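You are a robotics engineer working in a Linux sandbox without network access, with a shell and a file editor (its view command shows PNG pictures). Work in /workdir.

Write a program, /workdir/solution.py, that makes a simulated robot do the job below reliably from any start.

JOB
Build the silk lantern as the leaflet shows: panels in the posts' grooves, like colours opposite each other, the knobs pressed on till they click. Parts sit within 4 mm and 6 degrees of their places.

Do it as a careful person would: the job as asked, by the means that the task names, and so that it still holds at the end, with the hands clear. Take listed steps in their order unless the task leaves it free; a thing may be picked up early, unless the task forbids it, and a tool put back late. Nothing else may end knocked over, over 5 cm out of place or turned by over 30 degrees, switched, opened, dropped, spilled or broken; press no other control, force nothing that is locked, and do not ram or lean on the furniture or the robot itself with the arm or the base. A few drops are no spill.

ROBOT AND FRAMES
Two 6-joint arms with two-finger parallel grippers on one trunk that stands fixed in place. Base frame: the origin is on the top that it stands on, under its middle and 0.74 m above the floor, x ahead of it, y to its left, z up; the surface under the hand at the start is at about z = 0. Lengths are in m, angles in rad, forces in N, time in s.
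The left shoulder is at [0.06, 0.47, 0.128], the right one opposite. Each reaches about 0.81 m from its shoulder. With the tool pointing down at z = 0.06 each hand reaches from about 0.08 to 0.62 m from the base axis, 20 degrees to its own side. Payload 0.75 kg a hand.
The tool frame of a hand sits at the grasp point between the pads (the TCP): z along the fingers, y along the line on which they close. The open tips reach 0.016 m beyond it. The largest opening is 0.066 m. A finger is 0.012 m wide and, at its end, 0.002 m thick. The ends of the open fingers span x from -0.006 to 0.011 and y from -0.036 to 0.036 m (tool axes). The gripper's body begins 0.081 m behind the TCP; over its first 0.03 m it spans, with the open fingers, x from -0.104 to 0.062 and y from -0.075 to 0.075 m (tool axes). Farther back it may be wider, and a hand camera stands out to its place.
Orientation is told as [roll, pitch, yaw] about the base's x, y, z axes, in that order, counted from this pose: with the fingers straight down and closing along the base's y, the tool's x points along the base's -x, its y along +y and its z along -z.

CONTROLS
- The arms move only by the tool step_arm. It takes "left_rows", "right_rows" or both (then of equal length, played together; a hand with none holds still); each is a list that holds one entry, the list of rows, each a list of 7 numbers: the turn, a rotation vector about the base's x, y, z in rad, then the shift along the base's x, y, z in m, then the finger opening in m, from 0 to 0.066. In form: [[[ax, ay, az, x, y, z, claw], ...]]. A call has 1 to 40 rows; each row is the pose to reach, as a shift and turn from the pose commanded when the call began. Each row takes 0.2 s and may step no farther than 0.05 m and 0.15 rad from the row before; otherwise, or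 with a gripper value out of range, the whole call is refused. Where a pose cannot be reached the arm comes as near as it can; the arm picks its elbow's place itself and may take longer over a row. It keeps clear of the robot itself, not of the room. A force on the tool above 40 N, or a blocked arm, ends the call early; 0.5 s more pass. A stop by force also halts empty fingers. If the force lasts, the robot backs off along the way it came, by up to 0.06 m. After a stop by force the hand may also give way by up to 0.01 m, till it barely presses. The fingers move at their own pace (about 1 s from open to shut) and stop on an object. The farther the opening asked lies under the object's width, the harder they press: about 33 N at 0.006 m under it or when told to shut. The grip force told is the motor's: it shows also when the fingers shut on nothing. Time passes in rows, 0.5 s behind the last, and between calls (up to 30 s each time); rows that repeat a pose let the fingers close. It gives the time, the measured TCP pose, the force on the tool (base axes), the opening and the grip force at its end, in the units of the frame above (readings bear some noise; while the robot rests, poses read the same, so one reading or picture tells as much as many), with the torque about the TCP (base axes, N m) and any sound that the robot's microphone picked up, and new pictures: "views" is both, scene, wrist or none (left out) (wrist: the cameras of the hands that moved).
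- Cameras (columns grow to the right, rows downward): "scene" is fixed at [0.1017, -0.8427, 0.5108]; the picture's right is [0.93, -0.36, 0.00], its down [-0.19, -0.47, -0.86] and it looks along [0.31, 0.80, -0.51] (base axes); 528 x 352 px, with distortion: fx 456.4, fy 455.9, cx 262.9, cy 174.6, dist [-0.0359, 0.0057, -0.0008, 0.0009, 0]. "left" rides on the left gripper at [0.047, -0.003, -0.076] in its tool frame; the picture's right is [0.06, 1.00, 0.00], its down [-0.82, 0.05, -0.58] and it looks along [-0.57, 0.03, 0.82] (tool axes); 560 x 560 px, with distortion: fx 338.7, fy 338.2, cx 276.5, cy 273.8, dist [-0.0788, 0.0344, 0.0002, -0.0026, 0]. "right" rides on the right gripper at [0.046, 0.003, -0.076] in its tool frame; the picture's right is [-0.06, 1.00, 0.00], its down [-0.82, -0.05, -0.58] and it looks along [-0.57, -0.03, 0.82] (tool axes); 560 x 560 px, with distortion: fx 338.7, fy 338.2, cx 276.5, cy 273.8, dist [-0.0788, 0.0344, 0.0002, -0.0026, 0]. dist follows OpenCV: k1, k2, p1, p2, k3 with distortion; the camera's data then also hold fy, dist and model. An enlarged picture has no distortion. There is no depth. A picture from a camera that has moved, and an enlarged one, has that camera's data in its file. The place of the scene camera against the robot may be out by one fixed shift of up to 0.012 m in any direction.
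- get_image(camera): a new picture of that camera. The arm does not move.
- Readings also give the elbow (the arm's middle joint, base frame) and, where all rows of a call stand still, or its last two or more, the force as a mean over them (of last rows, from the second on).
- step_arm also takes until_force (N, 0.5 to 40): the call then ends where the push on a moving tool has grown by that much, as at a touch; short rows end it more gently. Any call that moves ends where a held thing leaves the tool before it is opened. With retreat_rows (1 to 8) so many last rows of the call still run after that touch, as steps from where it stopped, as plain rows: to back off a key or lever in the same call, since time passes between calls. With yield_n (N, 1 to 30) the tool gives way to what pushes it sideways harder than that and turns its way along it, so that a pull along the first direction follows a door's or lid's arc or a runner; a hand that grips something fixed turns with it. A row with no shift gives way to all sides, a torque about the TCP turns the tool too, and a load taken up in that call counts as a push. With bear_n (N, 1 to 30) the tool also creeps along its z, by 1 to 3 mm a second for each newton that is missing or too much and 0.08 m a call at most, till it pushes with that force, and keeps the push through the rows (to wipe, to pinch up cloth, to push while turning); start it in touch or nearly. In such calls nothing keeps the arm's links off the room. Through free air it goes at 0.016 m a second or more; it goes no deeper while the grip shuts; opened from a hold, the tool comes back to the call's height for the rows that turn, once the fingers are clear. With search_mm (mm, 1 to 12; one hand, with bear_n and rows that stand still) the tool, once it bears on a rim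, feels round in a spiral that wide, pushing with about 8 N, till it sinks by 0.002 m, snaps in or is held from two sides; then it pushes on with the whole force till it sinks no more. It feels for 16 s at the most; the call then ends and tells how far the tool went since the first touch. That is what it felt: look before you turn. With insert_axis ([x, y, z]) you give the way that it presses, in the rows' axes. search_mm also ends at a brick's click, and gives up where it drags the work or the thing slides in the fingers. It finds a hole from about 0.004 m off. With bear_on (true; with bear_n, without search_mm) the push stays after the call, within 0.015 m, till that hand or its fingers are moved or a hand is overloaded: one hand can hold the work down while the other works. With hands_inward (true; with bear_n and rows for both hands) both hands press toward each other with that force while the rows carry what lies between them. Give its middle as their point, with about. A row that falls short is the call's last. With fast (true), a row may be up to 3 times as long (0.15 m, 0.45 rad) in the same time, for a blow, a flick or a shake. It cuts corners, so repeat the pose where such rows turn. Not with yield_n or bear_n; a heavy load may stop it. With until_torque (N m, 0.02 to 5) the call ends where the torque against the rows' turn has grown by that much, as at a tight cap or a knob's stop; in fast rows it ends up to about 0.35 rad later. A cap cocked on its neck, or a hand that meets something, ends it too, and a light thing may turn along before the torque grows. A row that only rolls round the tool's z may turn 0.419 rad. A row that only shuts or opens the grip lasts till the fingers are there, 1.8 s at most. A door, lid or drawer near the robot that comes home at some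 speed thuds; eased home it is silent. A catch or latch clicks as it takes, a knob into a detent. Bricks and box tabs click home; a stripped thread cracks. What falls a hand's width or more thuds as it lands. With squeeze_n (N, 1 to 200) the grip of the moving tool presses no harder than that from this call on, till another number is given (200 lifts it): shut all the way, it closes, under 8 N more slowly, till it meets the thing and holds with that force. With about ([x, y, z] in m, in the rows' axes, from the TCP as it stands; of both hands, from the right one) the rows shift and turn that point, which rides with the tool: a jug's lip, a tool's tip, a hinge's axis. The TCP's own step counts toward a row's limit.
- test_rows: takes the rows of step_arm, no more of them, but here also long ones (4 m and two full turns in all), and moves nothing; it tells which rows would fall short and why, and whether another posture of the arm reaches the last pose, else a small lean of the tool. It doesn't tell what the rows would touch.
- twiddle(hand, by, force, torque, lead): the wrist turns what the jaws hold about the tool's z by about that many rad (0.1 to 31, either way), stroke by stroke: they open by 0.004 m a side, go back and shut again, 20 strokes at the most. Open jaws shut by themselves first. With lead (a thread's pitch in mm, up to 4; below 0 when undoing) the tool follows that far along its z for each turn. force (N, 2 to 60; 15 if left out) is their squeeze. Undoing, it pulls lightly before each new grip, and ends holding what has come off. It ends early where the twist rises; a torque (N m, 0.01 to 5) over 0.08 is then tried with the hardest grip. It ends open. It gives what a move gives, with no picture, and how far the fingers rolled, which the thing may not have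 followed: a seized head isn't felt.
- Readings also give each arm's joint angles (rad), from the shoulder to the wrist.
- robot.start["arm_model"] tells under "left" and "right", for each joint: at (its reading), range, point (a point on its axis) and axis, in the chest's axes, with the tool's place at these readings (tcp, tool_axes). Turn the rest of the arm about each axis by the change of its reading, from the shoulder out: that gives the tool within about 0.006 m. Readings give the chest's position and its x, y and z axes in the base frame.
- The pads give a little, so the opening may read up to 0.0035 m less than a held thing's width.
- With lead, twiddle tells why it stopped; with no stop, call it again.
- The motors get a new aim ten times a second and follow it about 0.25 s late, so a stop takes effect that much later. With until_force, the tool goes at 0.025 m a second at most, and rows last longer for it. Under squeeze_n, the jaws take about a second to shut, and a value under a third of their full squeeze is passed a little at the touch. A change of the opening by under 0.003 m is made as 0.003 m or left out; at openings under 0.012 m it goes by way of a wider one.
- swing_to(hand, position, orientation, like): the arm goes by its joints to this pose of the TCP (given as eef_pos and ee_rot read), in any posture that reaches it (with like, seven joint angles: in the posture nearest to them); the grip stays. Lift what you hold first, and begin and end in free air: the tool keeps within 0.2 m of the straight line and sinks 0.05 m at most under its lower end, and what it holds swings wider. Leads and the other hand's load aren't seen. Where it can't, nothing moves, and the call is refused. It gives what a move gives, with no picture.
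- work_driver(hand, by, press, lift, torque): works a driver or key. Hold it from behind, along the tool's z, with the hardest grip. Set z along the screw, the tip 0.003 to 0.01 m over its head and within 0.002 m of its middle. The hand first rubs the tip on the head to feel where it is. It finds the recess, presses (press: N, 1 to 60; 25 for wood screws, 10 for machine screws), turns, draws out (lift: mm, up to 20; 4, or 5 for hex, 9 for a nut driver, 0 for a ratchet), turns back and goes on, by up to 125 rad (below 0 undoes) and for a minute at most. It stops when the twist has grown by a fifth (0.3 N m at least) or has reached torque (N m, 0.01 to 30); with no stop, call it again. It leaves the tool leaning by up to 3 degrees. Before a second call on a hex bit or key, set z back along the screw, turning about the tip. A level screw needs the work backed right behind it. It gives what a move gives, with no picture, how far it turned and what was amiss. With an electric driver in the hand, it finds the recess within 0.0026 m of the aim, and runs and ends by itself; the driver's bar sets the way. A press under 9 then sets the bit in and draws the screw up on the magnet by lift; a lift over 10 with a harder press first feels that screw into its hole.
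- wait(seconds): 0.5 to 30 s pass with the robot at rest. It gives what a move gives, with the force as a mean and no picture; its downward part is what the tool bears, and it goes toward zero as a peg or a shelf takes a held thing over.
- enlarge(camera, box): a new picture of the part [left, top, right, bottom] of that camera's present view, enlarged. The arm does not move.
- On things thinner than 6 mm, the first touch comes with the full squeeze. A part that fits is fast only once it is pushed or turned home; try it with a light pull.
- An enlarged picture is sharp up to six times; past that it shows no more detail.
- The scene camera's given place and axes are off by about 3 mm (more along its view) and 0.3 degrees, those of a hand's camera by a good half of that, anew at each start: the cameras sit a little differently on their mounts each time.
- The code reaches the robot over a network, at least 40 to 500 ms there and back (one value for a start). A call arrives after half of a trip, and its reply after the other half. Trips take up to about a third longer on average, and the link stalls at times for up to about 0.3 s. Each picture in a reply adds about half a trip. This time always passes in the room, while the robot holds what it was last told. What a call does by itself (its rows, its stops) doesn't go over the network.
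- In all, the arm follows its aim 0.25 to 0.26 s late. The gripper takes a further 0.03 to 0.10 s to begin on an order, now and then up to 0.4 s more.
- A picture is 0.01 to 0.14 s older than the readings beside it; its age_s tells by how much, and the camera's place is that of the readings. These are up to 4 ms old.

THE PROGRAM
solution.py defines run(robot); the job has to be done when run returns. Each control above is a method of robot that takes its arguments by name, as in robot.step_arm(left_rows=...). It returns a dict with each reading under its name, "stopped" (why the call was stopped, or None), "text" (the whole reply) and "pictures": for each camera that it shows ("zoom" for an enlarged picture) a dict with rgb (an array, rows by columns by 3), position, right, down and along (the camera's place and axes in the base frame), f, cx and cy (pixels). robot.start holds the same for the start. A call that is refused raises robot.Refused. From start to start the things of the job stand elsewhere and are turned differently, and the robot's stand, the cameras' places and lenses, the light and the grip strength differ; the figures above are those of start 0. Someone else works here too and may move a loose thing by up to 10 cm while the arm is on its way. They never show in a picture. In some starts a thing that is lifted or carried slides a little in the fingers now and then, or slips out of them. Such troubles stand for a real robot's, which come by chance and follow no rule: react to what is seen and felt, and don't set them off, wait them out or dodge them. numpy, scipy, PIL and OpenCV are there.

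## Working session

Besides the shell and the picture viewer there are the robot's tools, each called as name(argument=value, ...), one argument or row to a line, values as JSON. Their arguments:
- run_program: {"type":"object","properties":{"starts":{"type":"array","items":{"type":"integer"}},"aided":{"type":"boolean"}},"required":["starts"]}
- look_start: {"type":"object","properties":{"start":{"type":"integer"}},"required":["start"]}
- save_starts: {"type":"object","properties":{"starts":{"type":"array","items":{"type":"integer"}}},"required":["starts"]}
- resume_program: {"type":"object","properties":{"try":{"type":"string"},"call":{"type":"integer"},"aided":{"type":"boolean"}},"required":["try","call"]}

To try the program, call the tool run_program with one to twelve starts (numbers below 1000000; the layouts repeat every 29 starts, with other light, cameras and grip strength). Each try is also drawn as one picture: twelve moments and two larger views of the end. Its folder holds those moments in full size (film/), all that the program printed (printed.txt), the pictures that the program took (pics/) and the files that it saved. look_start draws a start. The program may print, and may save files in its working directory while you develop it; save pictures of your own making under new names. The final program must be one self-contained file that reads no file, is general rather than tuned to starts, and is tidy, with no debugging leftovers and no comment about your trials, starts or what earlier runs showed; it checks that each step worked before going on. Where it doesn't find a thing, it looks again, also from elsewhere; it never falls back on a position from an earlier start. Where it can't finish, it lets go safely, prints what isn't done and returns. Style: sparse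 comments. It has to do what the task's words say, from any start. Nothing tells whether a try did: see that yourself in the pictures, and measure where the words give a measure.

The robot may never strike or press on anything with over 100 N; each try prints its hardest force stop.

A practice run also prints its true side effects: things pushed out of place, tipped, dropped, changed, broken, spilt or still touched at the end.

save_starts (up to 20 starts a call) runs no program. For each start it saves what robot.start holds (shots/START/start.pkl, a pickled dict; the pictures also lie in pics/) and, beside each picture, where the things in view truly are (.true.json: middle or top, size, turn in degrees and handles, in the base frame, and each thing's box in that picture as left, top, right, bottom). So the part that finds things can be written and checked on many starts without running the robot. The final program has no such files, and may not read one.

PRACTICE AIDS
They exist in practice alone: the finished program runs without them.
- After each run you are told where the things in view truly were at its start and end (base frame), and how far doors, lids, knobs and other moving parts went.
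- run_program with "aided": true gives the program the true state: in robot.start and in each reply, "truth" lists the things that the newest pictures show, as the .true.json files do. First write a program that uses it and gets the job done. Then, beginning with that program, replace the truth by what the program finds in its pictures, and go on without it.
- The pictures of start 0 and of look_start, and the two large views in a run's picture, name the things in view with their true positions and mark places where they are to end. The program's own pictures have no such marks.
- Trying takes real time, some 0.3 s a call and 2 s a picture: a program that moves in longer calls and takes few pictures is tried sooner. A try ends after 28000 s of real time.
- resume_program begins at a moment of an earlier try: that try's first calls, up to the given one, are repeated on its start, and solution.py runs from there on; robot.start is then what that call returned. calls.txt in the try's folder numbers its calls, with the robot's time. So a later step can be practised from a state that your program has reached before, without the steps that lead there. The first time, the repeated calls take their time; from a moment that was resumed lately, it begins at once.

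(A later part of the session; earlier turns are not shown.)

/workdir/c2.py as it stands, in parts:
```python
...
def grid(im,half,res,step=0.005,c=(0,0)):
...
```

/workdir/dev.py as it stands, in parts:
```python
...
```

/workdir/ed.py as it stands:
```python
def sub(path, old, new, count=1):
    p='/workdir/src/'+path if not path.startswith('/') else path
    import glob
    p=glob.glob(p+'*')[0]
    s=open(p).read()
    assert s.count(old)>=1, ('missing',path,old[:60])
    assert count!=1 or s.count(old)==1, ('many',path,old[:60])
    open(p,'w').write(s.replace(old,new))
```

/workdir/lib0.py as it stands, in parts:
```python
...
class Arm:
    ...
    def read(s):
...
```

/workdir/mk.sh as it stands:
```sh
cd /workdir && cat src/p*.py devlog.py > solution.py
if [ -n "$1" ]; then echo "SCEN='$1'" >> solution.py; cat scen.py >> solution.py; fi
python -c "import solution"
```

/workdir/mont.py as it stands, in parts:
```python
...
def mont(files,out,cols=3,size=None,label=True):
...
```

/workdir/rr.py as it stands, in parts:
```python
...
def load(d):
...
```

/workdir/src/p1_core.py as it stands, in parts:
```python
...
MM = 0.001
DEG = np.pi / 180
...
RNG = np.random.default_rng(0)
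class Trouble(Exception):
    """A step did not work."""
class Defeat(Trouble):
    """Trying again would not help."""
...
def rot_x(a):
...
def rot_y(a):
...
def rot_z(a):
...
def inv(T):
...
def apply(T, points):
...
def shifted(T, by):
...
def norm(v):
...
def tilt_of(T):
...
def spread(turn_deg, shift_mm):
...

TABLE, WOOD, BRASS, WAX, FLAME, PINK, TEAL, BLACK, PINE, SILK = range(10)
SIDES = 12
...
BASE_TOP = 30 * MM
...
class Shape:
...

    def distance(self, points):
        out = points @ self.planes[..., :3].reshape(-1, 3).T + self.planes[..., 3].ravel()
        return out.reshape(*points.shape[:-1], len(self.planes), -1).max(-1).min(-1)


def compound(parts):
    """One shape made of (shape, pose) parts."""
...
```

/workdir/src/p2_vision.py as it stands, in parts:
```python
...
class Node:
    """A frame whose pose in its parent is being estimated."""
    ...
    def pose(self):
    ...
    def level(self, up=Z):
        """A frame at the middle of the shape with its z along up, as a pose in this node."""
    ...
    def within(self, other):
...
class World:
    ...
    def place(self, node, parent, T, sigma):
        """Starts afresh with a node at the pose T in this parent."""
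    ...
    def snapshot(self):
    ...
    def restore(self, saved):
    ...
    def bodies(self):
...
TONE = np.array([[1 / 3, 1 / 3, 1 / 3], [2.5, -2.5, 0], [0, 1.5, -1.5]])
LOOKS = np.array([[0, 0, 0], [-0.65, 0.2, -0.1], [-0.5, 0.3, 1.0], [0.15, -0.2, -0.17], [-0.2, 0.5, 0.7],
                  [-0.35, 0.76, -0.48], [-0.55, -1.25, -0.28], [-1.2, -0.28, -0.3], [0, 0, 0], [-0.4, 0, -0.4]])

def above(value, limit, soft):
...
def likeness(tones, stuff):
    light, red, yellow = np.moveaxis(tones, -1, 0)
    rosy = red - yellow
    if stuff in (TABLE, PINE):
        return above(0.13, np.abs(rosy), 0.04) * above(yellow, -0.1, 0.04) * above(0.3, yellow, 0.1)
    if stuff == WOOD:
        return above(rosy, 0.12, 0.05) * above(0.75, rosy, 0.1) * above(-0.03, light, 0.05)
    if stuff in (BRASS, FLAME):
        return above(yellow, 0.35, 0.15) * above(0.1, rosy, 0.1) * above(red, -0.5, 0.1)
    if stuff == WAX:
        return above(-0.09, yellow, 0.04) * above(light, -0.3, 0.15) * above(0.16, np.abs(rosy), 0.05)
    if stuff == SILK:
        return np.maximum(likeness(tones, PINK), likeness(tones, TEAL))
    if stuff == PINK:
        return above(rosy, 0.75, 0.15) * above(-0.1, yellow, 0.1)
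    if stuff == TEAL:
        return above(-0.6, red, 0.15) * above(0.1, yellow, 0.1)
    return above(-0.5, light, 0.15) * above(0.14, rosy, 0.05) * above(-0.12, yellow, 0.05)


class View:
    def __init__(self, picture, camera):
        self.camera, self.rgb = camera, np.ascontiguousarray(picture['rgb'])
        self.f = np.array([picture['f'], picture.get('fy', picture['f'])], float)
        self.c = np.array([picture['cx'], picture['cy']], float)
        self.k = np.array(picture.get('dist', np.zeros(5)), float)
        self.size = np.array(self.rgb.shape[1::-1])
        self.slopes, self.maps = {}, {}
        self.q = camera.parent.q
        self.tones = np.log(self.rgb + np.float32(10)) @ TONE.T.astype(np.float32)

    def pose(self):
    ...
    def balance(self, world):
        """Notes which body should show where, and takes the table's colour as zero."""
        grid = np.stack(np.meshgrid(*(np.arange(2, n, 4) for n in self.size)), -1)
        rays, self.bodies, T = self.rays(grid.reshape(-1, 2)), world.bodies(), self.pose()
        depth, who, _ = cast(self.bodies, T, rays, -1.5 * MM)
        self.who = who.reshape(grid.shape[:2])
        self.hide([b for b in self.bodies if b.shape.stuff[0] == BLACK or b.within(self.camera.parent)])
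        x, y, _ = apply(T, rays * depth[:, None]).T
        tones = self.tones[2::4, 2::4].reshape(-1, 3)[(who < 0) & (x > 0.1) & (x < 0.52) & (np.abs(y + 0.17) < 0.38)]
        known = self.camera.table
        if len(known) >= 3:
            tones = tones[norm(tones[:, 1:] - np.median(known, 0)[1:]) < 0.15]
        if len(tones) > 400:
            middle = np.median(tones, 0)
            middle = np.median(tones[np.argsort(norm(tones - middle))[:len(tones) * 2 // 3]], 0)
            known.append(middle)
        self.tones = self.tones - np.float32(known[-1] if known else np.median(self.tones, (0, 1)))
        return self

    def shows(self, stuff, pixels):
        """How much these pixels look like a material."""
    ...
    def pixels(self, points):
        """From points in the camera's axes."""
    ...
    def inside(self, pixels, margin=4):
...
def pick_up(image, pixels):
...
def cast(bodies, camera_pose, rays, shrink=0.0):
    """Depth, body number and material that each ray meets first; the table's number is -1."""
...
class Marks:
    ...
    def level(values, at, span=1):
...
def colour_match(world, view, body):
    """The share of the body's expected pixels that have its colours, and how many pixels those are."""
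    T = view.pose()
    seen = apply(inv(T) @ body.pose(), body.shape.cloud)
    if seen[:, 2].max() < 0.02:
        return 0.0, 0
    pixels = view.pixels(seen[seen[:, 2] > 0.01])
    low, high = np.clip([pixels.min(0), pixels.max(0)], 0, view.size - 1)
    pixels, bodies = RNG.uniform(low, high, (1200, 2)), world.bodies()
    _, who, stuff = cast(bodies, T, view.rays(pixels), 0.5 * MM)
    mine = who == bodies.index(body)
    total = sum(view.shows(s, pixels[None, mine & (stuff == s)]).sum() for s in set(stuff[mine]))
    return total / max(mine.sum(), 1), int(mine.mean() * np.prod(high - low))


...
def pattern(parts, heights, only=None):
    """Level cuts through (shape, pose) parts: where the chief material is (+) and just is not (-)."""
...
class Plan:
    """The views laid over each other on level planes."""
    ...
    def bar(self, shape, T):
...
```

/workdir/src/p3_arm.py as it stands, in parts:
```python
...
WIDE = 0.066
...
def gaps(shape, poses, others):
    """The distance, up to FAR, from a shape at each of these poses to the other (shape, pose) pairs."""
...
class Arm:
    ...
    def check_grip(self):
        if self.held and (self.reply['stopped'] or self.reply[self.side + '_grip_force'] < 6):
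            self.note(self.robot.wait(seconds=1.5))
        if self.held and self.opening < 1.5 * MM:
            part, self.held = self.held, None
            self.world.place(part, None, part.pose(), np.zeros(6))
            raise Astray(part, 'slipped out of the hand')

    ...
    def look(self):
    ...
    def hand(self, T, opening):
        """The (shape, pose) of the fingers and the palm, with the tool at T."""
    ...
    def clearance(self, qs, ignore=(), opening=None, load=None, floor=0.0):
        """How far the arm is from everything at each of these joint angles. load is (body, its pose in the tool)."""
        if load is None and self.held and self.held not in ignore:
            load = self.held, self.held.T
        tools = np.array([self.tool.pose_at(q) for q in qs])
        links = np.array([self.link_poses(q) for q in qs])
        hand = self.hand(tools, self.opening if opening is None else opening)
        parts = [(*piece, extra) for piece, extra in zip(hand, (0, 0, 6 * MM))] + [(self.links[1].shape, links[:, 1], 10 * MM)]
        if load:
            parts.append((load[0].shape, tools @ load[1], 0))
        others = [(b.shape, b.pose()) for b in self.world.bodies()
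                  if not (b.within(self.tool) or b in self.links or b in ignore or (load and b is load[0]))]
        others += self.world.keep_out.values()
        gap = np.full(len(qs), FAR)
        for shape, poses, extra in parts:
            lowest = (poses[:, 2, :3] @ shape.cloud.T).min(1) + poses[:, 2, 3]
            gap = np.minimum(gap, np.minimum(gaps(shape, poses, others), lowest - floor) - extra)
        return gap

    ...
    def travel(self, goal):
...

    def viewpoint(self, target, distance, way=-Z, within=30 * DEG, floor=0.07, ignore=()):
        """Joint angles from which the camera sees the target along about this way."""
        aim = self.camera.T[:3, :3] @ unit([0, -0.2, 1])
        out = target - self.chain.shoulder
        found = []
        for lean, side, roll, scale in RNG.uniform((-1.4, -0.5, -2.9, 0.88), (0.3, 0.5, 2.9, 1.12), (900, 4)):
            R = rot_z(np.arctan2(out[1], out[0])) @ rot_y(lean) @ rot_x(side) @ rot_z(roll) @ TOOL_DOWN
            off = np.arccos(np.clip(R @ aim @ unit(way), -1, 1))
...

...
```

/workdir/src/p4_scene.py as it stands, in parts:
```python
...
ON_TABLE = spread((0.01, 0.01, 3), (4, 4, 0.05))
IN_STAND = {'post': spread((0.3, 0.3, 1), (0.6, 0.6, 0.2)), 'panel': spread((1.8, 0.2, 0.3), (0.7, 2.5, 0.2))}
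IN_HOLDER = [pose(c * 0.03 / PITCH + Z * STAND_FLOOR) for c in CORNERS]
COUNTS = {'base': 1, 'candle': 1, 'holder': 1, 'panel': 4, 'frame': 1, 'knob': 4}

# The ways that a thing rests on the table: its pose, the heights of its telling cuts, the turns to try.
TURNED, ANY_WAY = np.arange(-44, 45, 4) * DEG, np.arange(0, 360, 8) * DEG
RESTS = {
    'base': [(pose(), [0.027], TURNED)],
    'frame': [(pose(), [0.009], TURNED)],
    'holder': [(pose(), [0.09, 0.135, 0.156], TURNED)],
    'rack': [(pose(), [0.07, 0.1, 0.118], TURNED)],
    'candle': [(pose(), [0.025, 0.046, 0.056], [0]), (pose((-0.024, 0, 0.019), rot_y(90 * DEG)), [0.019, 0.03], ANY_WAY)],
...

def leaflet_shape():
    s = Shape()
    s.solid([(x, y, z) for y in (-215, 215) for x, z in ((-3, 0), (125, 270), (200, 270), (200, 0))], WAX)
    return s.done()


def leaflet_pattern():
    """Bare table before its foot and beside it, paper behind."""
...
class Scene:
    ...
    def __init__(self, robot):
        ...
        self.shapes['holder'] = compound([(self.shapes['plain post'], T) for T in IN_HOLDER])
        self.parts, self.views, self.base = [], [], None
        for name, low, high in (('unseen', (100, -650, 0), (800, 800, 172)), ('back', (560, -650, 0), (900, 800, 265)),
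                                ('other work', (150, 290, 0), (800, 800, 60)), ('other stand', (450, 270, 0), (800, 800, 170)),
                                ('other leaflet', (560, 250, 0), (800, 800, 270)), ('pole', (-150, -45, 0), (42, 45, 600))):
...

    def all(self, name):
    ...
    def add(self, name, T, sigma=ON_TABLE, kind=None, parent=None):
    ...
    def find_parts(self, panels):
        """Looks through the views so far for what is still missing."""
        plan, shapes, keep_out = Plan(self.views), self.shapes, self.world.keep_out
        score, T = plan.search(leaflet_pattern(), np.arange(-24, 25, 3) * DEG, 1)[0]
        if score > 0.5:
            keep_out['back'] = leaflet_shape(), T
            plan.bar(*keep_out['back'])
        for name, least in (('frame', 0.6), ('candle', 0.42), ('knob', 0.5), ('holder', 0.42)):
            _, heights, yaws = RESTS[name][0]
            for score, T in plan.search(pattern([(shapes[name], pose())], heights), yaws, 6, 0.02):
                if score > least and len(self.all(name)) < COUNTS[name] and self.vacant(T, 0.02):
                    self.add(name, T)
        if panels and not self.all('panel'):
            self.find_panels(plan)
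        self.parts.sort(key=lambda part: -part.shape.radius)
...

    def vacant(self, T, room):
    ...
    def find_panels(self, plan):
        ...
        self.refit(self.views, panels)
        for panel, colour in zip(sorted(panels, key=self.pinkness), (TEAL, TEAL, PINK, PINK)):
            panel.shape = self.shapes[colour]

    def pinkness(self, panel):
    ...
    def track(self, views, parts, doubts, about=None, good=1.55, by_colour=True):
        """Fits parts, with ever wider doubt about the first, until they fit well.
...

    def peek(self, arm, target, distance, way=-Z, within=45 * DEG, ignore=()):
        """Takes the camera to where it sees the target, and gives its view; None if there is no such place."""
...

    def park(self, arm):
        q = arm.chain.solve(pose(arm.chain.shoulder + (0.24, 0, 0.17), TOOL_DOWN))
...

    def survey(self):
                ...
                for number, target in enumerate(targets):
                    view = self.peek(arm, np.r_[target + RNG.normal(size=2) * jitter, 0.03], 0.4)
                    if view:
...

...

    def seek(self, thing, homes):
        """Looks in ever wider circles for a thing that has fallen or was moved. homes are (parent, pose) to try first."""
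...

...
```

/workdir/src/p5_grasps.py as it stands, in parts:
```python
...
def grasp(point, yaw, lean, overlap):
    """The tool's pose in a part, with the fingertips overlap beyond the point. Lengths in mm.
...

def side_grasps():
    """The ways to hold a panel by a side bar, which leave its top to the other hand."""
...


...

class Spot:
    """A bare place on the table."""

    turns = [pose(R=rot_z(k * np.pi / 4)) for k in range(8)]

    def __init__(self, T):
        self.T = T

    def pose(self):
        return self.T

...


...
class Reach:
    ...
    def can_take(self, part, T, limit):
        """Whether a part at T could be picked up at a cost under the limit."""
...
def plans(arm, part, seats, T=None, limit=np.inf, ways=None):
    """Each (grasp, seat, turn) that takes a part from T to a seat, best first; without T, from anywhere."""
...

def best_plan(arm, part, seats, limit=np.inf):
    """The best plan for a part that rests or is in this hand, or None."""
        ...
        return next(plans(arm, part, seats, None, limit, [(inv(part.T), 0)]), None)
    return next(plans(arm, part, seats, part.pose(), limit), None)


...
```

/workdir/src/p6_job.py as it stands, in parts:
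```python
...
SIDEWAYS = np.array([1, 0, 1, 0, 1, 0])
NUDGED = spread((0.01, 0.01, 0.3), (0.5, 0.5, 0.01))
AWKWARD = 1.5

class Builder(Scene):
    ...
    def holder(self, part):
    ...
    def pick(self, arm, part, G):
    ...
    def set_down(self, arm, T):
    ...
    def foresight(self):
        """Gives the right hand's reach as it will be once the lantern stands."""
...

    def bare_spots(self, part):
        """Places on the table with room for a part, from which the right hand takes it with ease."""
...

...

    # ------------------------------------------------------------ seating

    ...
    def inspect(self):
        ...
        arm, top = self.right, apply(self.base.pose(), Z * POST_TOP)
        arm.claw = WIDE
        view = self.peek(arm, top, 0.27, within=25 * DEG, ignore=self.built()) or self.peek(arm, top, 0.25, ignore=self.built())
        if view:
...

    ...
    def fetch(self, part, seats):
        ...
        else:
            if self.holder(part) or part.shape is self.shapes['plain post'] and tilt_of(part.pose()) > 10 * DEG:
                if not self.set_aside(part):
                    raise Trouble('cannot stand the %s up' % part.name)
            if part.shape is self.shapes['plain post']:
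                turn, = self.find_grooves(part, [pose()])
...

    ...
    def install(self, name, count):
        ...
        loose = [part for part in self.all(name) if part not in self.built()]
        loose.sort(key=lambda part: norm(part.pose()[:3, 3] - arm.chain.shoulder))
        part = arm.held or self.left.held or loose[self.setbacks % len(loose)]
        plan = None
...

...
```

```bash
cd /workdir && cat >> src/p2_vision.py <<'EOF'


# ---------------------------------------------------------------- finding things that are lost

class Evidence:
    """What some views show that the known bodies do not explain. It tells where a lost shape may lie."""

    def __init__(self, views, known, shape):
        self.shape, self.views, self.seeds = shape, [], []
        self.points, self.layer, stuffs = shape.samples()
        for view in views:
            T, rays = view.pose(), view.rays(view.grid)
            depth, who, stuff = (v.reshape(view.who.shape) for v in cast(known, T, rays.reshape(-1, 3), -1.5 * MM))
            x, y, z = np.moveaxis(apply(T, rays * depth[..., None]), -1, 0)
            valid = (view.open[2::4, 2::4] > 0.99) & (x > 0) & (x < 0.78) & (y > -0.555) & (y < 0.27) & (z < 0.2) & (stuff != PAPER)
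            usual = sum((stuff == s) * view.shows(s, view.grid) for s in np.unique(stuff))
            telling = np.stack([valid & (cv2.dilate(np.uint8(stuff == s), np.ones((3, 3))) == 0) for s in stuffs], -1)
            gain = np.stack([view.shows(s, view.grid) for s in stuffs], -1)
            gain = np.float32(telling * ((gain + (gain * telling).max(-1, keepdims=True)) / 2 - usual[..., None]))
            gains = [cv2.GaussianBlur(gain, (0, 0), blur).reshape(gain.shape) for blur in (1.6, 0.5)]
            self.views.append((view, inv(T), [np.pad(v, ((1, 1), (1, 1), (0, 0))) for v in (*gains, telling, depth[..., None])]))
            hits = np.argwhere((gain > 0.3) & (rays @ T[2, :3] < -0.1)[..., None])
            for i, j, layer in hits[RNG.integers(len(hits), size=3000)] if len(hits) else ():
                ray = T[:3, :3] @ rays[i, j]
                self.seeds.append((*(T[:3, 3] + ray * (0.19 * RNG.random() ** 2 - T[2, 3]) / ray[2]), layer))

    def tally(self, points, layer, sharp):
        """For each point: how much the views speak for its material there, and how many of them could."""
        total = count = 0
        for view, T, (*gains, telling, depth) in self.views:
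            seen = apply(T, points)
            j, i = np.moveaxis(np.clip(view.pixels(seen) / 4 + 1, 0, len(depth) - 1).astype(int), -1, 0)
            shown = (seen[..., 2] > 0.02) & (seen[..., 2] < depth[i, j, 0] + 5 * MM)
            total, count = total + shown * gains[sharp][i, j, layer], count + shown * telling[i, j, layer] * 1.0
        return total, count

    def scores(self, poses, sharp=1):
        total, count = self.tally(self.points @ poses[:, :3, :3].transpose(0, 2, 1) + poses[:, None, :3, 3], self.layer, sharp)
        return total.mean(1) / (count.mean(1) + 0.7)

    def search(self, rests=None, count=3):
        """The likeliest poses: anyhow, or resting on the table in one of these ways."""
        seeds, n = np.array(self.seeds).reshape(-1, 4), 6000
        if not len(seeds):
            return []
        total, shown = self.tally(seeds[:, :3], seeds[:, 3].astype(int), 0)
        seeds = seeds[np.argsort(-total / (shown + 1))[RNG.integers(len(seeds) // 8 + 1, size=n)]]
        mates = self.points[(RNG.random((n, len(self.layer))) + (self.layer == seeds[:, 3:])).argmax(1)]
        poses, corners = np.tile(np.eye(4), (n, 1, 1)), self.shape.cloud[ConvexHull(self.shape.cloud).vertices]
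        turns = Rotation.from_rotvec(np.outer(RNG.uniform(0, 2 * np.pi, n), Z)).as_matrix()
        poses[:, :3, :3] = turns @ np.array(rests)[RNG.integers(len(rests), size=n)] if rests else Rotation.from_quat(RNG.normal(size=(n, 4))).as_matrix()
        poses[:, :3, 3] = seeds[:, :3] - (poses[:, :3, :3] @ mates[..., None])[..., 0]

        def judge(poses, sharp):
            lowest = (poses[:, 2, :3] @ corners.T).min(1) + poses[:, 2, 3]
            poses[:, 2, 3] -= lowest if rests else np.minimum(lowest, 0)
            return self.scores(poses, sharp) - (0 if rests else 0.5 * np.maximum(lowest - BASE_TOP, 0))

        poses = poses[np.argsort(-judge(poses, 0))[:48]]
        for step in np.geomspace(0.014, 0.001, 12):
            moves = RNG.normal(size=(len(poses), 30, 6)) * step * RNG.random((len(poses), 30, 1)) * (np.arange(30) > 0)[:, None]
            turns = moves[..., :3].reshape(-1, 3) * (Z if rests else 1) * min(1.5 / self.shape.radius, 50)
            tried = np.repeat(poses, 30, 0)
            middles = tried[:, :3, :3] @ self.shape.middle + tried[:, :3, 3] + moves[..., 3:].reshape(-1, 3)
            tried[:, :3, :3] = Rotation.from_rotvec(turns).as_matrix() @ tried[:, :3, :3]
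            tried[:, :3, 3] = middles - tried[:, :3, :3] @ self.shape.middle
            scores = judge(tried, int(step < 0.005)).reshape(-1, 30)
            order = np.argsort(-scores.max(1))[:max(12, len(poses) - 4)]
            poses = tried[order * 30 + scores.argmax(1)[order]]
        found = []
        for T in poses:
            if all(norm(apply(T, self.points)[:, None] - apply(other, self.points)).min(1).mean() > 0.15 * self.shape.radius for other in found):
                found.append(T)
        return found[:count]
EOF
cat > /tmp/e.py <<'EOF'
exec(open('ed.py').read())
sub('p1',"PINE, SILK = range(10)","PINE, SILK, PAPER = range(11)")
sub('p2',"[-0.4, 0, -0.4]])","[-0.4, 0, -0.4], [0, 0, 0]])")
sub('p2',"    if stuff == WAX:","    if stuff in (WAX, PAPER):")
sub('p1','''    def distance(self, points):''','''    def samples(self):
        """Points just under the surface: (the points, the number of each one's material, the materials)."""
        points = RNG.uniform(self.cloud.min(0), self.cloud.max(0), (12000, 3))
        depth = np.array([(points @ planes[:, :3].T + planes[:, 3]).max(1) for planes in self.planes])
        stuff = np.where(np.abs(depth.min(0) + 1.5 * MM) < 1.5 * MM, self.stuff[depth.argmin(0)], -1)
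        stuffs = np.unique(stuff[stuff >= 0])
        groups = [points[stuff == s][:max(14, int(70 * (stuff == s).sum() / (stuff >= 0).sum()))] for s in stuffs]
        return np.concatenate(groups), np.repeat(np.arange(len(groups)), [len(g) for g in groups]), stuffs

    def distance(self, points):''')
sub('p2','''        grid = np.stack(np.meshgrid(*(np.arange(2, n, 4) for n in self.size)), -1)
        rays, self.bodies, T = self.rays(grid.reshape(-1, 2)), world.bodies(), self.pose()
        depth, who, _ = cast(self.bodies, T, rays, -1.5 * MM)
        self.who = who.reshape(grid.shape[:2])
''','''        rays, self.bodies, T = self.rays(self.grid.reshape(-1, 2)), world.bodies(), self.pose()
        depth, who, _ = cast(self.bodies, T, rays, -1.5 * MM)
        self.who = who.reshape(self.grid.shape[:2])
''')
sub('p2',"        self.slopes, self.maps = {}, {}\n","        self.grid = np.stack(np.meshgrid(*(np.arange(2, n, 4) for n in self.size)), -1)\n        self.slopes, self.maps = {}, {}\n")
sub('p4',"(200, 270), (200, 0))], WAX)","(200, 270), (200, 0))], PAPER)")
EOF
python /tmp/e.py; cat > c1.py <<'EOF'
exec(open('dev.py').read())
import time,types
def case(f):
    s,thing,homes,views=pickle.load(open(f,'rb'))
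    for v in views+s.views:
        v.tones=np.float32(np.log(v.rgb+np.float32(10))@TONE.T-v.zero); v.grid=np.stack(np.meshgrid(*(np.arange(2,n,4) for n in v.size)),-1)
    if 'back' in s.world.keep_out and len(s.world.keep_out['back'][0].cloud)>60 and s.world.keep_out['back'][0].stuff[0]==WAX:
        s.leaflet=Node(s.world,'leaflet',None,s.world.keep_out.pop('back')[1],shape=leaflet_shape())
    return s,thing,homes,views
if __name__=='__main__' and sys.argv[0]=='c1.py':
  for f in sorted(sum((glob.glob('cases/*%s*'%a) for a in sys.argv[1:]),[])):
    s,thing,homes,views=case(f); t=time.time()
    known=[b for b in s.world.bodies() if b.shape.stuff[0]!=BLACK and b is not thing]
    E=Evidence(views,known,thing.shape); out=[]
    for rests in ([r[0][:3,:3] for r in RESTS[thing.name]],None):
        for T in E.search(rests,2): out.append('%.2f (%d %d %d) %d'%(E.scores(T[None])[0],*apply(T,thing.shape.middle)*1e3,tilt_of(T)/DEG))
        out.append('|')
    print(f[6:-4],len(views),*out,'home',E.scores(np.array([(p.pose() if p else np.eye(4))@T for p,T in homes])).round(2),'%.0fs'%(time.time()-t),flush=True)
EOF
export OMP_NUM_THREADS=1; python c1.py 028_31 028_43_0 > /tmp/o1 2>&1 & python c1.py 028_40 028_43_1 > /tmp/o2 2>&1; wait; cat /tmp/o1 /tmp/o2
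```

```text
028_31_055_candle 2 0.18 (168 -341 30) 0 | 0.18 (167 -337 34) 16 0.18 (168 -341 33) 2 | home [-0.74 -0.46] 0s
028_31_086_post 2 0.62 (323 -342 10) 90 | 0.61 (316 -339 15) 87 0.53 (312 -339 29) 80 | home [-0.31 -0.2 ] 0s
028_31_185_panel 2 0.33 (438 -28 56) 0 0.33 (422 -18 56) 0 | 0.40 (432 -36 99) 161 0.40 (444 -23 101) 19 | home [0.16 0.  ] 0s
028_31_195_panel 6 0.25 (444 -22 57) 0 0.25 (430 6 56) 0 | 0.34 (450 26 82) 45 0.33 (450 12 83) 45 | home [ 0.   -0.26] 1s
028_43_053_candle 2 0.20 (255 -381 18) 90 0.20 (258 -389 31) 0 | 0.25 (245 -386 37) 37 0.24 (252 -387 28) 150 | home [-0.18 -0.48] 0s
028_43_084_post 2 0.42 (398 -467 78) 0 | 0.56 (406 -409 63) 132 0.53 (403 -421 75) 28 | home [ 0.   -0.02] 0s
028_40_054_candle 2 0.12 (383 -131 30) 0 0.10 (414 -132 30) 0 | 0.14 (408 -134 39) 37 0.14 (384 -130 37) 135 | home [-0.55 -0.57] 1s
028_40_062_candle 6 0.36 (403 -120 19) 90 | 0.44 (394 -137 34) 54 0.42 (392 -125 25) 121 | home [-0.82 -0.46] 1s
028_40_074_candle 12 0.37 (395 -128 19) 90 | 0.47 (392 -133 25) 130 0.46 (388 -132 35) 41 | home [-0.9  -0.47] 2s
028_40_083_candle 2 0.26 (405 -114 19) 90 0.25 (405 -110 18) 90 | 0.35 (392 -125 24) 123 0.34 (393 -124 23) 106 | home [-0.] 0s
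028_40_113_post 2 0.16 (42 -481 10) 90 0.15 (116 -463 78) 0 | 0.22 (127 -450 72) 35 0.20 (113 -463 45) 63 | home [-0.03 -0.  ] 0s
028_40_121_post 6 0.46 (308 -317 78) 0 | 0.51 (306 -313 96) 6 0.49 (299 -306 121) 162 | home [-0.45 -0.02] 1s
028_40_133_post 12 0.50 (305 -312 78) 0 | 0.58 (301 -308 101) 10 | home [-0.58 -0.04] 3s
028_40_149_post 19 0.52 (303 -311 78) 0 | 0.60 (304 -311 103) 5 0.55 (298 -305 124) 8 | home [-0.63 -0.36] 4s
028_43_182_panel 2 0.14 (112 -489 47) 90 | 0.18 (70 -461 49) 122 0.17 (85 -463 52) 73 | home [-0.28 -0.19] 0s
028_43_189_panel 5 0.30 (215 -3 2) 90 0.29 (156 0 56) 0 | 0.28 (156 -16 76) 5 0.18 (77 -474 41) 84 | home [-0.21 -0.44] 1s
```

```bash
cd /workdir && cat > c2.py <<'EOF'
exec(open('c1.py').read())
ims=[]
for a in sys.argv[1:]:
    n,k=a.split(':'); s,thing,homes,views=case(glob.glob('cases/*%s*'%n)[0]); v=views[int(k)]
    E=Evidence([v],[b for b in s.world.bodies() if b.shape.stuff[0]!=BLACK and b is not thing],thing.shape)
    g=E.views[0][2][1][1:-1,1:-1]; g=np.where(g.max(-1)>0,g.max(-1),g.min(-1))
    im=np.stack([np.clip(-g,0,1)*120,np.clip(g,0,1)*255,0*g],-1).astype(np.uint8)
    ims+=[v.rgb,cv2.resize(im,(560,560),interpolation=0)]
mont(ims,'v/a.png',4,340)
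EOF
rm -f v/a.png; python c2.py 31_055:0 43_053:1 31_185:0 31_185:1
```

```text
(no output)
```

View /workdir/v/a.png

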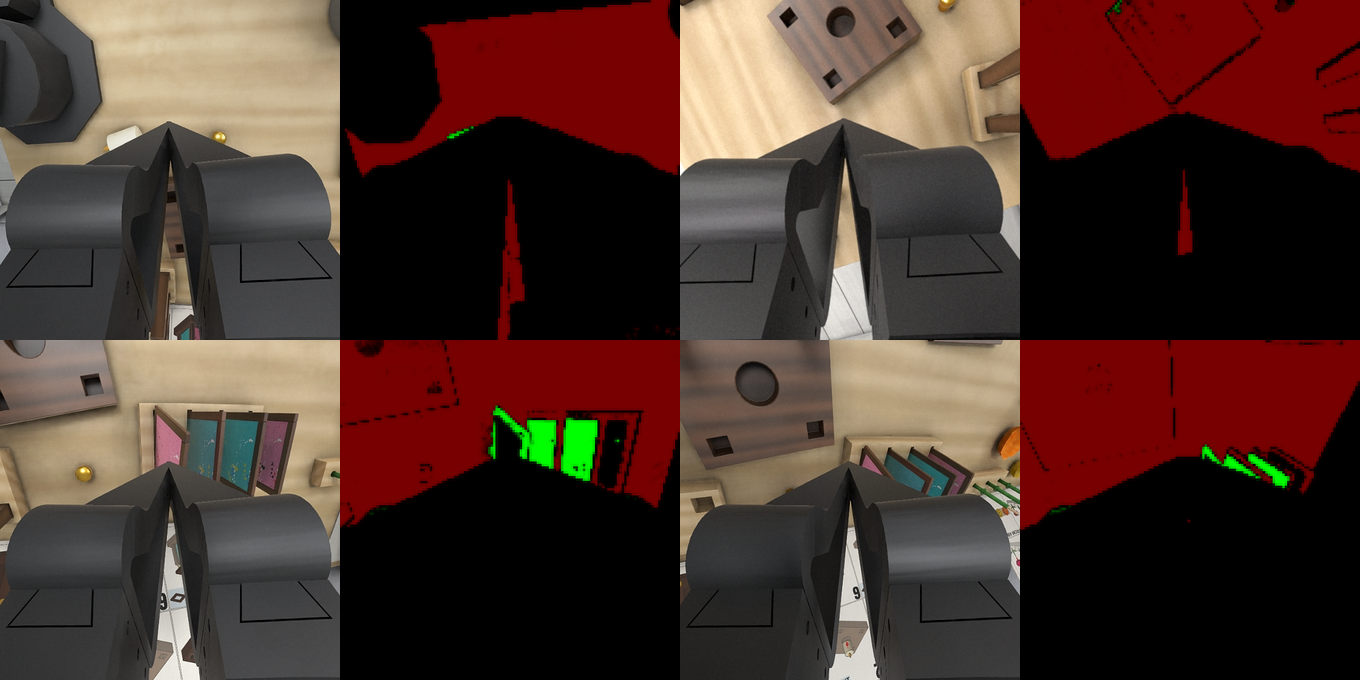

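```bash
cd /workdir && cat > /tmp/x.py <<'EOF'
exec(open('c1.py').read())
for n in ('31_055','40_054','43_053'):
    s,thing,homes,views=case(glob.glob('cases/*%s*'%n)[0])
    print(n,[(p.pose()[1,3].round(3),{PINK:'pink',TEAL:'teal'}[p.shape.stuff[-1]]) for p in s.all('panel')], [round(s.pinkness(p),2) for p in s.all('panel')])
    print([(k,v.stuff) for k,v in s.shapes.items() if k in (PINK,TEAL,SILK)])
EOF
python /tmp/x.py
```

```text
31_055 [(np.float64(-0.081), 'teal'), (np.float64(-0.034), 'pink'), (np.float64(0.012), 'pink'), (np.float64(0.059), 'teal')] [np.float64(0.01), np.float64(0.01), np.float64(-0.01), np.float64(-0.01)]
[(5, array([1, 1, 1, 1, 5])), (6, array([1, 1, 1, 1, 6])), (9, array([1, 1, 1, 1, 9]))]
40_054 [(np.float64(-0.105), 'pink'), (np.float64(-0.058), 'teal'), (np.float64(-0.012), 'pink'), (np.float64(0.034), 'teal')] [np.float64(0.0), np.float64(0.03), np.float64(-0.01), np.float64(0.0)]
[(5, array([1, 1, 1, 1, 5])), (6, array([1, 1, 1, 1, 6])), (9, array([1, 1, 1, 1, 9]))]
43_053 [(np.float64(-0.028), 'teal'), (np.float64(0.017), 'teal'), (np.float64(0.062), 'pink'), (np.float64(0.109), 'pink')] [np.float64(0.01), np.float64(-0.01), np.float64(-0.01), np.float64(-0.02)]
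[(5, array([1, 1, 1, 1, 5])), (6, array([1, 1, 1, 1, 6])), (9, array([1, 1, 1, 1, 9]))]
```

```bash
cd /workdir && ls runs/027_start39 runs/027_start39/film | tr '\n' ' '; echo; cat runs/027_start39/printed.txt | head; ls runs/027_start39/pics | grep -v -E "right|left|zoom" | head; sed -i 's/view.rays(pixels), 0.5 \* MM)/view.rays(pixels), 0.25 * MM)/' src/p2_vision.py; python /tmp/x.py | grep -v array; cat truth.py
```

```text
runs/027_start39: calls.txt film film.png log.pkl pics printed.txt say.txt solution.py  runs/027_start39/film: 00_0s.png 01_41s.png 02_89s.png 03_141s.png 04_208s.png 05_291s.png 06_362s.png 07_505s.png 08_699s.png 09_864s.png 10_1010s.png 11_1152s.png 
000_scene.json
000_scene.png
31_055 [(np.float64(-0.081), 'teal'), (np.float64(-0.034), 'pink'), (np.float64(0.012), 'pink'), (np.float64(0.059), 'teal')] [np.float64(0.4), np.float64(-0.43), np.float64(-0.35), np.float64(0.34)]
40_054 [(np.float64(-0.105), 'pink'), (np.float64(-0.058), 'teal'), (np.float64(-0.012), 'pink'), (np.float64(0.034), 'teal')] [np.float64(0.4), np.float64(-0.51), np.float64(-0.41), np.float64(0.37)]
43_053 [(np.float64(-0.028), 'teal'), (np.float64(0.017), 'teal'), (np.float64(0.062), 'pink'), (np.float64(0.109), 'pink')] [np.float64(0.35), np.float64(-0.48), np.float64(-0.32), np.float64(0.27)]
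import json,pickle
def things(s):
    t=json.load(open(f'/workdir/shots/{s}/pics/000_scene.true.json'))['things']
    for c in ['right','left']:
        for x in json.load(open(f'/workdir/shots/{s}/pics/000_{c}.true.json'))['things']:
            if not any(y['centre']==x['centre'] for y in t): t.append(x)
    return t
def start(s): return pickle.load(open(f'/workdir/shots/{s}/start.pkl','rb'))
```

```bash
cd /workdir && cat >> ed.py <<'EOF'
def between(path,a,b,new):
    import glob
    p=glob.glob('/workdir/src/'+path+'*')[0]; s=open(p).read(); i=s.index(a); j=s.index(b,i) if b else len(s); open(p,'w').write(s[:i]+new+s[j:])
EOF
cat > /tmp/e.py <<'EOF'
exec(open('ed.py').read())
between('p4','# The ways that a thing rests','def leaflet_shape','''TURNED = np.arange(-44, 45, 4) * DEG
LYING = {'candle': pose((-0.024, 0, 0.019), rot_y(90 * DEG)), 'knob': pose((-0.012, 0, 0.0082), rot_y(81.6 * DEG)),
         'post': pose((-0.068, 0, 0.01), rot_y(90 * DEG)), 'panel': pose((0, 0.057, 0.0025), rot_x(90 * DEG))}


''')
between('p4',"        score, T = plan.search(leaflet_pattern()","        if panels and","""        score, T = plan.search(leaflet_pattern(), np.arange(-24, 25, 3) * DEG, 1)[0]
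        if score > 0.5:
            self.leaflet.T, self.leaflet.shape = T, leaflet_shape()
            self.world.keep_out.pop('back', None)
            plan.bar(self.leaflet.shape, T)
        for name, least, heights, yaws in (('frame', 0.6, [0.009], TURNED), ('candle', 0.42, [0.025, 0.046, 0.056], [0]),
                                           ('knob', 0.5, [0.018], [0]), ('holder', 0.42, [0.09, 0.135, 0.156], TURNED)):
            for score, T in plan.search(pattern([(self.shapes[name], pose())], heights), yaws, 6, 0.02):
                if score > least and len(self.all(name)) < COUNTS[name] and self.vacant(T, 0.02):
                    self.add(name, T)
""")
sub('p4',"        plan, shapes, keep_out = Plan(self.views), self.shapes, self.world.keep_out\n","        plan = Plan(self.views)\n")
sub('p4',"        self.parts, self.views, self.base = [], [], None\n","        self.parts, self.views, self.base = [], [], None\n        self.leaflet = Node(self.world, 'leaflet', None, pose())\n")
sub('p4','''        for panel, colour in zip(sorted(panels, key=self.pinkness), (TEAL, TEAL, PINK, PINK)):
            panel.shape = self.shapes[colour]
''','''        pinkness = np.array([self.pinkness(panel) for panel in panels])
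        say('pinkness', pinkness)
        for panel, value in zip(panels, pinkness):
            panel.shape = self.shapes[PINK if value > np.median(pinkness) else TEAL]
        if np.diff(np.sort(pinkness))[1] < 0.25:
            self.parts = [part for part in self.parts if part not in panels]
            for node in (rack, *panels):
                node.shape = None
''')
between('p4','    def peek(','    def park(','''    def peek(self, arm, target, distance, way=-Z, within=45 * DEG, ignore=(), floor=0.07):
        """Takes the camera to where it sees the target, and gives its view; None if there is no such place."""
        if not arm.held:
            arm.claw = WIDE
        q = arm.viewpoint(np.array(target), distance, way, within, floor, ignore)
        if q is None:
            return None
        arm.travel(q)
        return arm.look()

''')
between('p4','    def seek(',None,'''    def circle(self, thing, middle, radius, count, distance, floor):
        """Views of points round a middle, each looking inward."""
        views = []
        for angle in RNG.uniform(0, 7) + np.arange(count) * 2 * np.pi / count:
            outward = rot_z(angle)[:, 0]
            target = np.clip(middle + radius * outward, (0.1, -0.52, 0.01), (0.56, 0.2, 0.17))
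            arm, other = (self.left, self.right) if target[1] > 0 and not self.left.held else (self.right, self.left)
            self.park(other)
            views.append(self.peek(arm, target, distance, -Z - 0.5 * outward, 50 * DEG, [thing], floor))
        return [view for view in views if view]

    def seek(self, thing, homes):
        """Looks in ever wider circles for a thing that has fallen or was moved. homes are (parent, pose) to try first."""
        near, views = apply(thing.pose(), thing.shape.middle) * (1, 1, 0) + Z * 0.03, []
        for radius, count in ((0.05, 3), (0.14, 4), (0.25, 6), (0.36, 8)):
            views += self.circle(thing, near, radius, count, 0.32, 0.15)
            for closer in range(3):
                sure = self.recognise(thing, homes, views)
                if sure > 1 and closer:
                    self.park(self.left)
                    return
                if sure < 0.4 or closer == 2:
                    break
                views += self.circle(thing, apply(thing.pose(), thing.shape.middle), 0, 2, 0.17 + thing.shape.radius, 0.07)
        raise Defeat('cannot find the ' + thing.name)

    def evidence(self, node, views):
        bodies = [body for body in self.world.bodies() if body.shape.stuff[0] != BLACK]
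        shape = compound([(body.shape, inv(node.pose()) @ body.pose()) for body in bodies
                          if body.within(node) and body.shape.stuff[0] != PINE])
        return Evidence(views, [body for body in bodies if not (body.within(node) or body.within(self.left.tool))], shape)

    def choose(self, node, trials, evidence, views):
        """Puts a node at the best of the trials (parent, pose, doubt, favour). Gives how sure that is; over 1 will do."""
        world, saved, results = self.world, self.world.snapshot(), []
        for parent, T, sigma, favour in trials:
            world.restore(saved)
            world.place(node, parent, T, np.zeros(6))
            if evidence.scores(node.pose()[None])[0] > 0.08:
                middle = apply(node.pose(), node.shape.middle)
                best = sorted(views, key=lambda view: -evidence.worth(view, middle))[:4]
                edges = self.track(best, [part for part in self.parts if part.within(node)], [sigma], node.level(), by_colour=False)
                colours = evidence.scores(node.pose()[None])[0]
                say('   guess', node.name, favour, edges or 0.0, colours, middle * 1000, tilt_of(node.pose()) / DEG)
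                results.append((colours + 0.4 * (edges or 0) + favour, min(colours / 0.3, (edges or 0) / 1.1), world.snapshot()))
        _, sure, state = max(results, key=lambda result: result[0], default=(0, 0, saved))
        world.restore(state)
        return sure

    def recognise(self, thing, homes, views):
        """Puts a lost thing, and the stand that it is in, where they fit the views best. Gives how sure that is."""
        stand, sure = thing if thing is self.base else thing.parent, 0
        if stand:
            evidence = self.evidence(stand, views)
            trials = [(None, T, ON_TABLE * 1.5, 0) for T in evidence.search([stand.T[:3, :3]], 40 * DEG)]
            sure = self.choose(stand, [(None, stand.T, NUDGED, 0.15), *trials], evidence, views)
        if thing is not stand:
            if thing.name == 'post':
                thing.shape = self.shapes['plain post']
            evidence = self.evidence(thing, views)
            rests = [T[:3, :3] for T in (pose(), LYING.get(thing.name, pose()))]
            trials = [(parent, T, spread((tilt, tilt, 1), (tilt, tilt, tilt)), 0.2 - 0.02 * tilt) for parent, T in homes for tilt in (0.7, 3)]
            trials += [(None, T, spread((0.01, 0.01, 6), (4, 4, 0.05)), 0.1) for T in evidence.search(rests)]
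            trials += [(None, T, spread(6, 4), 0) for T in evidence.search()]
            sure = self.choose(thing, trials, evidence, views)
            if thing.name == 'post' and thing.parent:
                thing.shape = self.shapes['post']
            if thing.name in ('panel', 'frame') and thing.pose()[2, 2] < 0:
                self.world.place(thing, None, thing.pose() @ pose(2 * thing.shape.middle, rot_y(np.pi)), spread(1, 1))
        say('note', 'found', thing.name, sure, apply(thing.pose(), thing.shape.middle) * 1000, tilt_of(thing.pose()) / DEG)
        return sure
''')
sub('p4',"IN_STAND = {","NUDGED = spread((0.01, 0.01, 0.3), (0.5, 0.5, 0.01))\nIN_STAND = {")
sub('p6',"NUDGED = spread((0.01, 0.01, 0.3), (0.5, 0.5, 0.01))\n","")
sub('p2','''    def search(self, rests=None, count=3):
        """The likeliest poses: anyhow, or resting on the table in one of these ways."""''','''    def worth(self, view, point):
        """How well a view shows a point."""
        seen = apply(inv(view.pose()), point)
        pixel = view.pixels(seen)
        return view.inside(pixel, 20) * pick_up(view.open, pixel[None, None])[0, 0] * (seen[2] > 0.05) / norm(seen)

    def search(self, rests=None, swing=np.pi):
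        """The likeliest poses: anyhow, or on the table in one of these orientations, turned by up to swing."""''')
sub('p2',"RNG.uniform(0, 2 * np.pi, n), Z)","RNG.uniform(-swing, swing, n), Z)")
sub('p2',"        return found[:count]","        return found[:2 if rests else 3]")
sub('p3',"self.opening if opening is None else opening)","max(self.opening, self.claw) if opening is None else opening)")
sub('p3',"way=-Z, within=30 * DEG, floor=0.07, ignore=()):","way, within, floor, ignore):")
sub('p3',"            self.world.place(part, None, part.pose(), np.zeros(6))\n","            fall = apply(part.pose(), part.shape.cloud)[:, 2].min()\n            self.world.place(part, None, shifted(part.pose(), -Z * fall), np.zeros(6))\n")
sub('p6',"        arm.claw = WIDE\n        view = self.peek(","        view = self.peek(")
sub('p5','''def side_grasps():''','''def cross_grasps(name):
    """The ways to take a part that lies on its side, from above."""
    heights = {'post': (68, 40, 100, 15, 123), 'candle': (24, 38, 10), 'knob': (17,)}[name]
    for yaw, lean, z in itertools.product(np.arange(0, 360, 90 if name == 'post' else 30), (90, 70, 110, -90, -70, -110), heights):
        yield grasp((0, 0, z), yaw * DEG, lean, 5), (abs(lean) / 20 - 4.5) ** 2 + abs(z - heights[0]) / 50


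def side_grasps():''')
between('p5','class Spot','    def pose(self):\n        return self.T','''class Spot:
    """A bare place on the table."""

    def __init__(self, T, turns):
        self.T, self.turns = T, [pose(R=rot_z(2 * np.pi * k / turns)) for k in range(turns)]

''')
sub('p5','''def best_plan(arm, part, seats, limit=np.inf):''','''def best_plan(arm, part, seats, limit=np.inf, ways=None):''')
sub('p5','''    return next(plans(arm, part, seats, part.pose(), limit), None)''','''    return next(plans(arm, part, seats, part.pose(), limit, ways), None)''')
between('p6','    def bare_spots(','    # ------------------------------------------------------------ seating','''    def bare_spots(self, part, lying=False):
        """Places on the table from which the right hand takes a part with ease; a lying one points to its shoulder."""
        disc = cv2.circle(np.zeros((29, 29), np.float32), (14, 14), 14, 1, -1)
        places = Plan(self.views, (0.08, -0.54), (0.48, 0.14)).search([(TABLE, 0.0, disc / disc.sum())], count=70, apart=0.035)
        places = [T for score, T in places if score > 0.6]
        if lying:
            places = [T @ pose(R=rot_z(np.arctan2(y, x) + swing)) @ LYING[part.name] for T in places for swing in (0, -0.6, 0.6)
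                      for x, y, _ in [self.right.chain.shoulder - T[:3, 3]]]
        places = np.array(places).reshape(-1, 4, 4)
        others = [(body.shape, body.pose()) for body in self.world.bodies() if body.shape.stuff[0] != BLACK and body is not part]
        with self.foresight() as reach:
            return [Spot(T, 4 if lying and part.name == 'post' else 12) for T in places[gaps(part.shape, places, others) > 0.03]
                    if reach.can_take(part, T, 8 if lying else 0.2)]

    def set_aside(self, part, lying=False):
        """Stands or lays a part on a bare spot, with either hand. False if neither can."""
        spots = self.bare_spots(part, lying)
        for arm in (self.right, self.left):
            if self.holder(part) not in (arm, None):
                continue
            if arm is self.left:
                self.park(self.right)
            plan = best_plan(arm, part, spots, ways=cross_grasps(part.name) if lying else None)
            if plan:
                G, spot, turn = plan
                say('note', 'aside', lying, part.name, arm.side, spot.T[:2, 3], G[:3, 2])
                if not arm.held:
                    self.pick(arm, part, G)
                self.set_down(arm, spot.T @ turn)
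                self.park(self.left)
                return True
        return False

    def stand_up(self, part):
        """Stands a part on a bare spot. If it lies awkwardly, it is first laid elsewhere."""
        return self.set_aside(part) or part.name in LYING and self.set_aside(part, lying=True) and self.set_aside(part)

''')
sub('p6','''            if self.holder(part) or part.shape is self.shapes['plain post'] and tilt_of(part.pose()) > 10 * DEG:
                if not self.set_aside(part):
                    raise Trouble('cannot stand the %s up' % part.name)
''','''            if (self.holder(part) or part.name != 'frame' and tilt_of(part.pose()) > 10 * DEG) and not self.stand_up(part):
                raise Trouble('cannot stand the %s up' % part.name)
''')
sub('p6','''        loose.sort(key=lambda part: norm(part.pose()[:3, 3] - arm.chain.shoulder))
        part = arm.held or self.left.held or loose[self.setbacks % len(loose)]''','''        loose.sort(key=lambda part: (part.parent is not None, norm(part.pose()[:3, 3] - arm.chain.shoulder)))
        part = arm.held or self.left.held or loose[self.setbacks // 3 % len(loose)]''')
EOF
python /tmp/e.py; ./mk.sh A; cat > c3.py <<'EOF'
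exec(open('c1.py').read())
V='-v' in sys.argv
def say(*a):
    if V or a[0]=='note': print('  ',*[np.round(x,2) if not isinstance(x,str) else x for x in a]) if 'track' not in a[0] else 0
for f in sorted(sum((glob.glob('cases/*%s*'%a) for a in sys.argv[1:]),[])):
    s,thing,homes,views=case(f); t=time.time()
    if thing.name=='panel' and f<'cases/029':
        for p in s.all('panel'): p.shape=s.shapes[PINK if p is thing or p is max(s.all('panel'),key=lambda p:p.pose()[1,3]) else TEAL]
    print(f[6:-4],len(views),end='\n' if V else ''); s.recognise(thing,homes,views)
EOF
export OMP_NUM_THREADS=1; python c3.py 028_31 028_43_0 028_43_2 > /tmp/o1 2>&1 & python c3.py 028_40 028_43_1 > /tmp/o2 2>&1; wait; cat /tmp/o1 /tmp/o2
```

```text
028_31_055_candle 2   note found candle 0.31 [ 167.56 -336.16   26.92] 16.75
028_31_086_post 2   note found post 1.49 [ 322.22 -341.69   10.  ] 90.0
028_31_185_panel 2   note found panel 1.14 [437.28 -83.21  64.11] 10.82
028_31_195_panel 6   note found panel 1.49 [444.62 -76.94  75.11] 13.53
028_43_053_candle 2   note found candle 0.41 [ 248.52 -390.44   28.83] 148.82
028_43_084_post 2   note found post 1.29 [ 394.85 -457.63   78.5 ] 0.0
028_43_201_panel 10   note found panel 1.37 [208.79 -12.83  20.48] 86.12
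028_43_222_panel 18   note found panel 1.16 [202.21  -0.79   2.5 ] 90.0
028_40_054_candle 2   note found candle 0.3 [ 380.01 -133.68   34.72] 140.78
028_40_062_candle 6   note found candle 0.84 [ 391.05 -130.47   19.  ] 90.0
028_40_074_candle 12   note found candle 1.08 [ 387.53 -132.2    23.74] 137.1
028_40_083_candle 2   note found candle 0.94 [ 389.35 -128.75   22.65] 115.16
028_40_113_post 2   note found post 0.66 [  88.57 -470.14   38.89] 115.01
028_40_121_post 6   note found post 0.83 [ 309.56 -318.45   78.5 ] 0.0
028_40_133_post 12   note found post 0.96 [ 302.11 -313.46   78.51] 0.0
028_40_149_post 19   note found post 1.59 [ 306.63 -314.12  104.93] 0.21
028_43_182_panel 2   note found panel 0.51 [ 109.87 -498.46   57.  ] 0.0
028_43_189_panel 5   note found panel 0.76 [200.35 -33.01  39.28] 55.63
```

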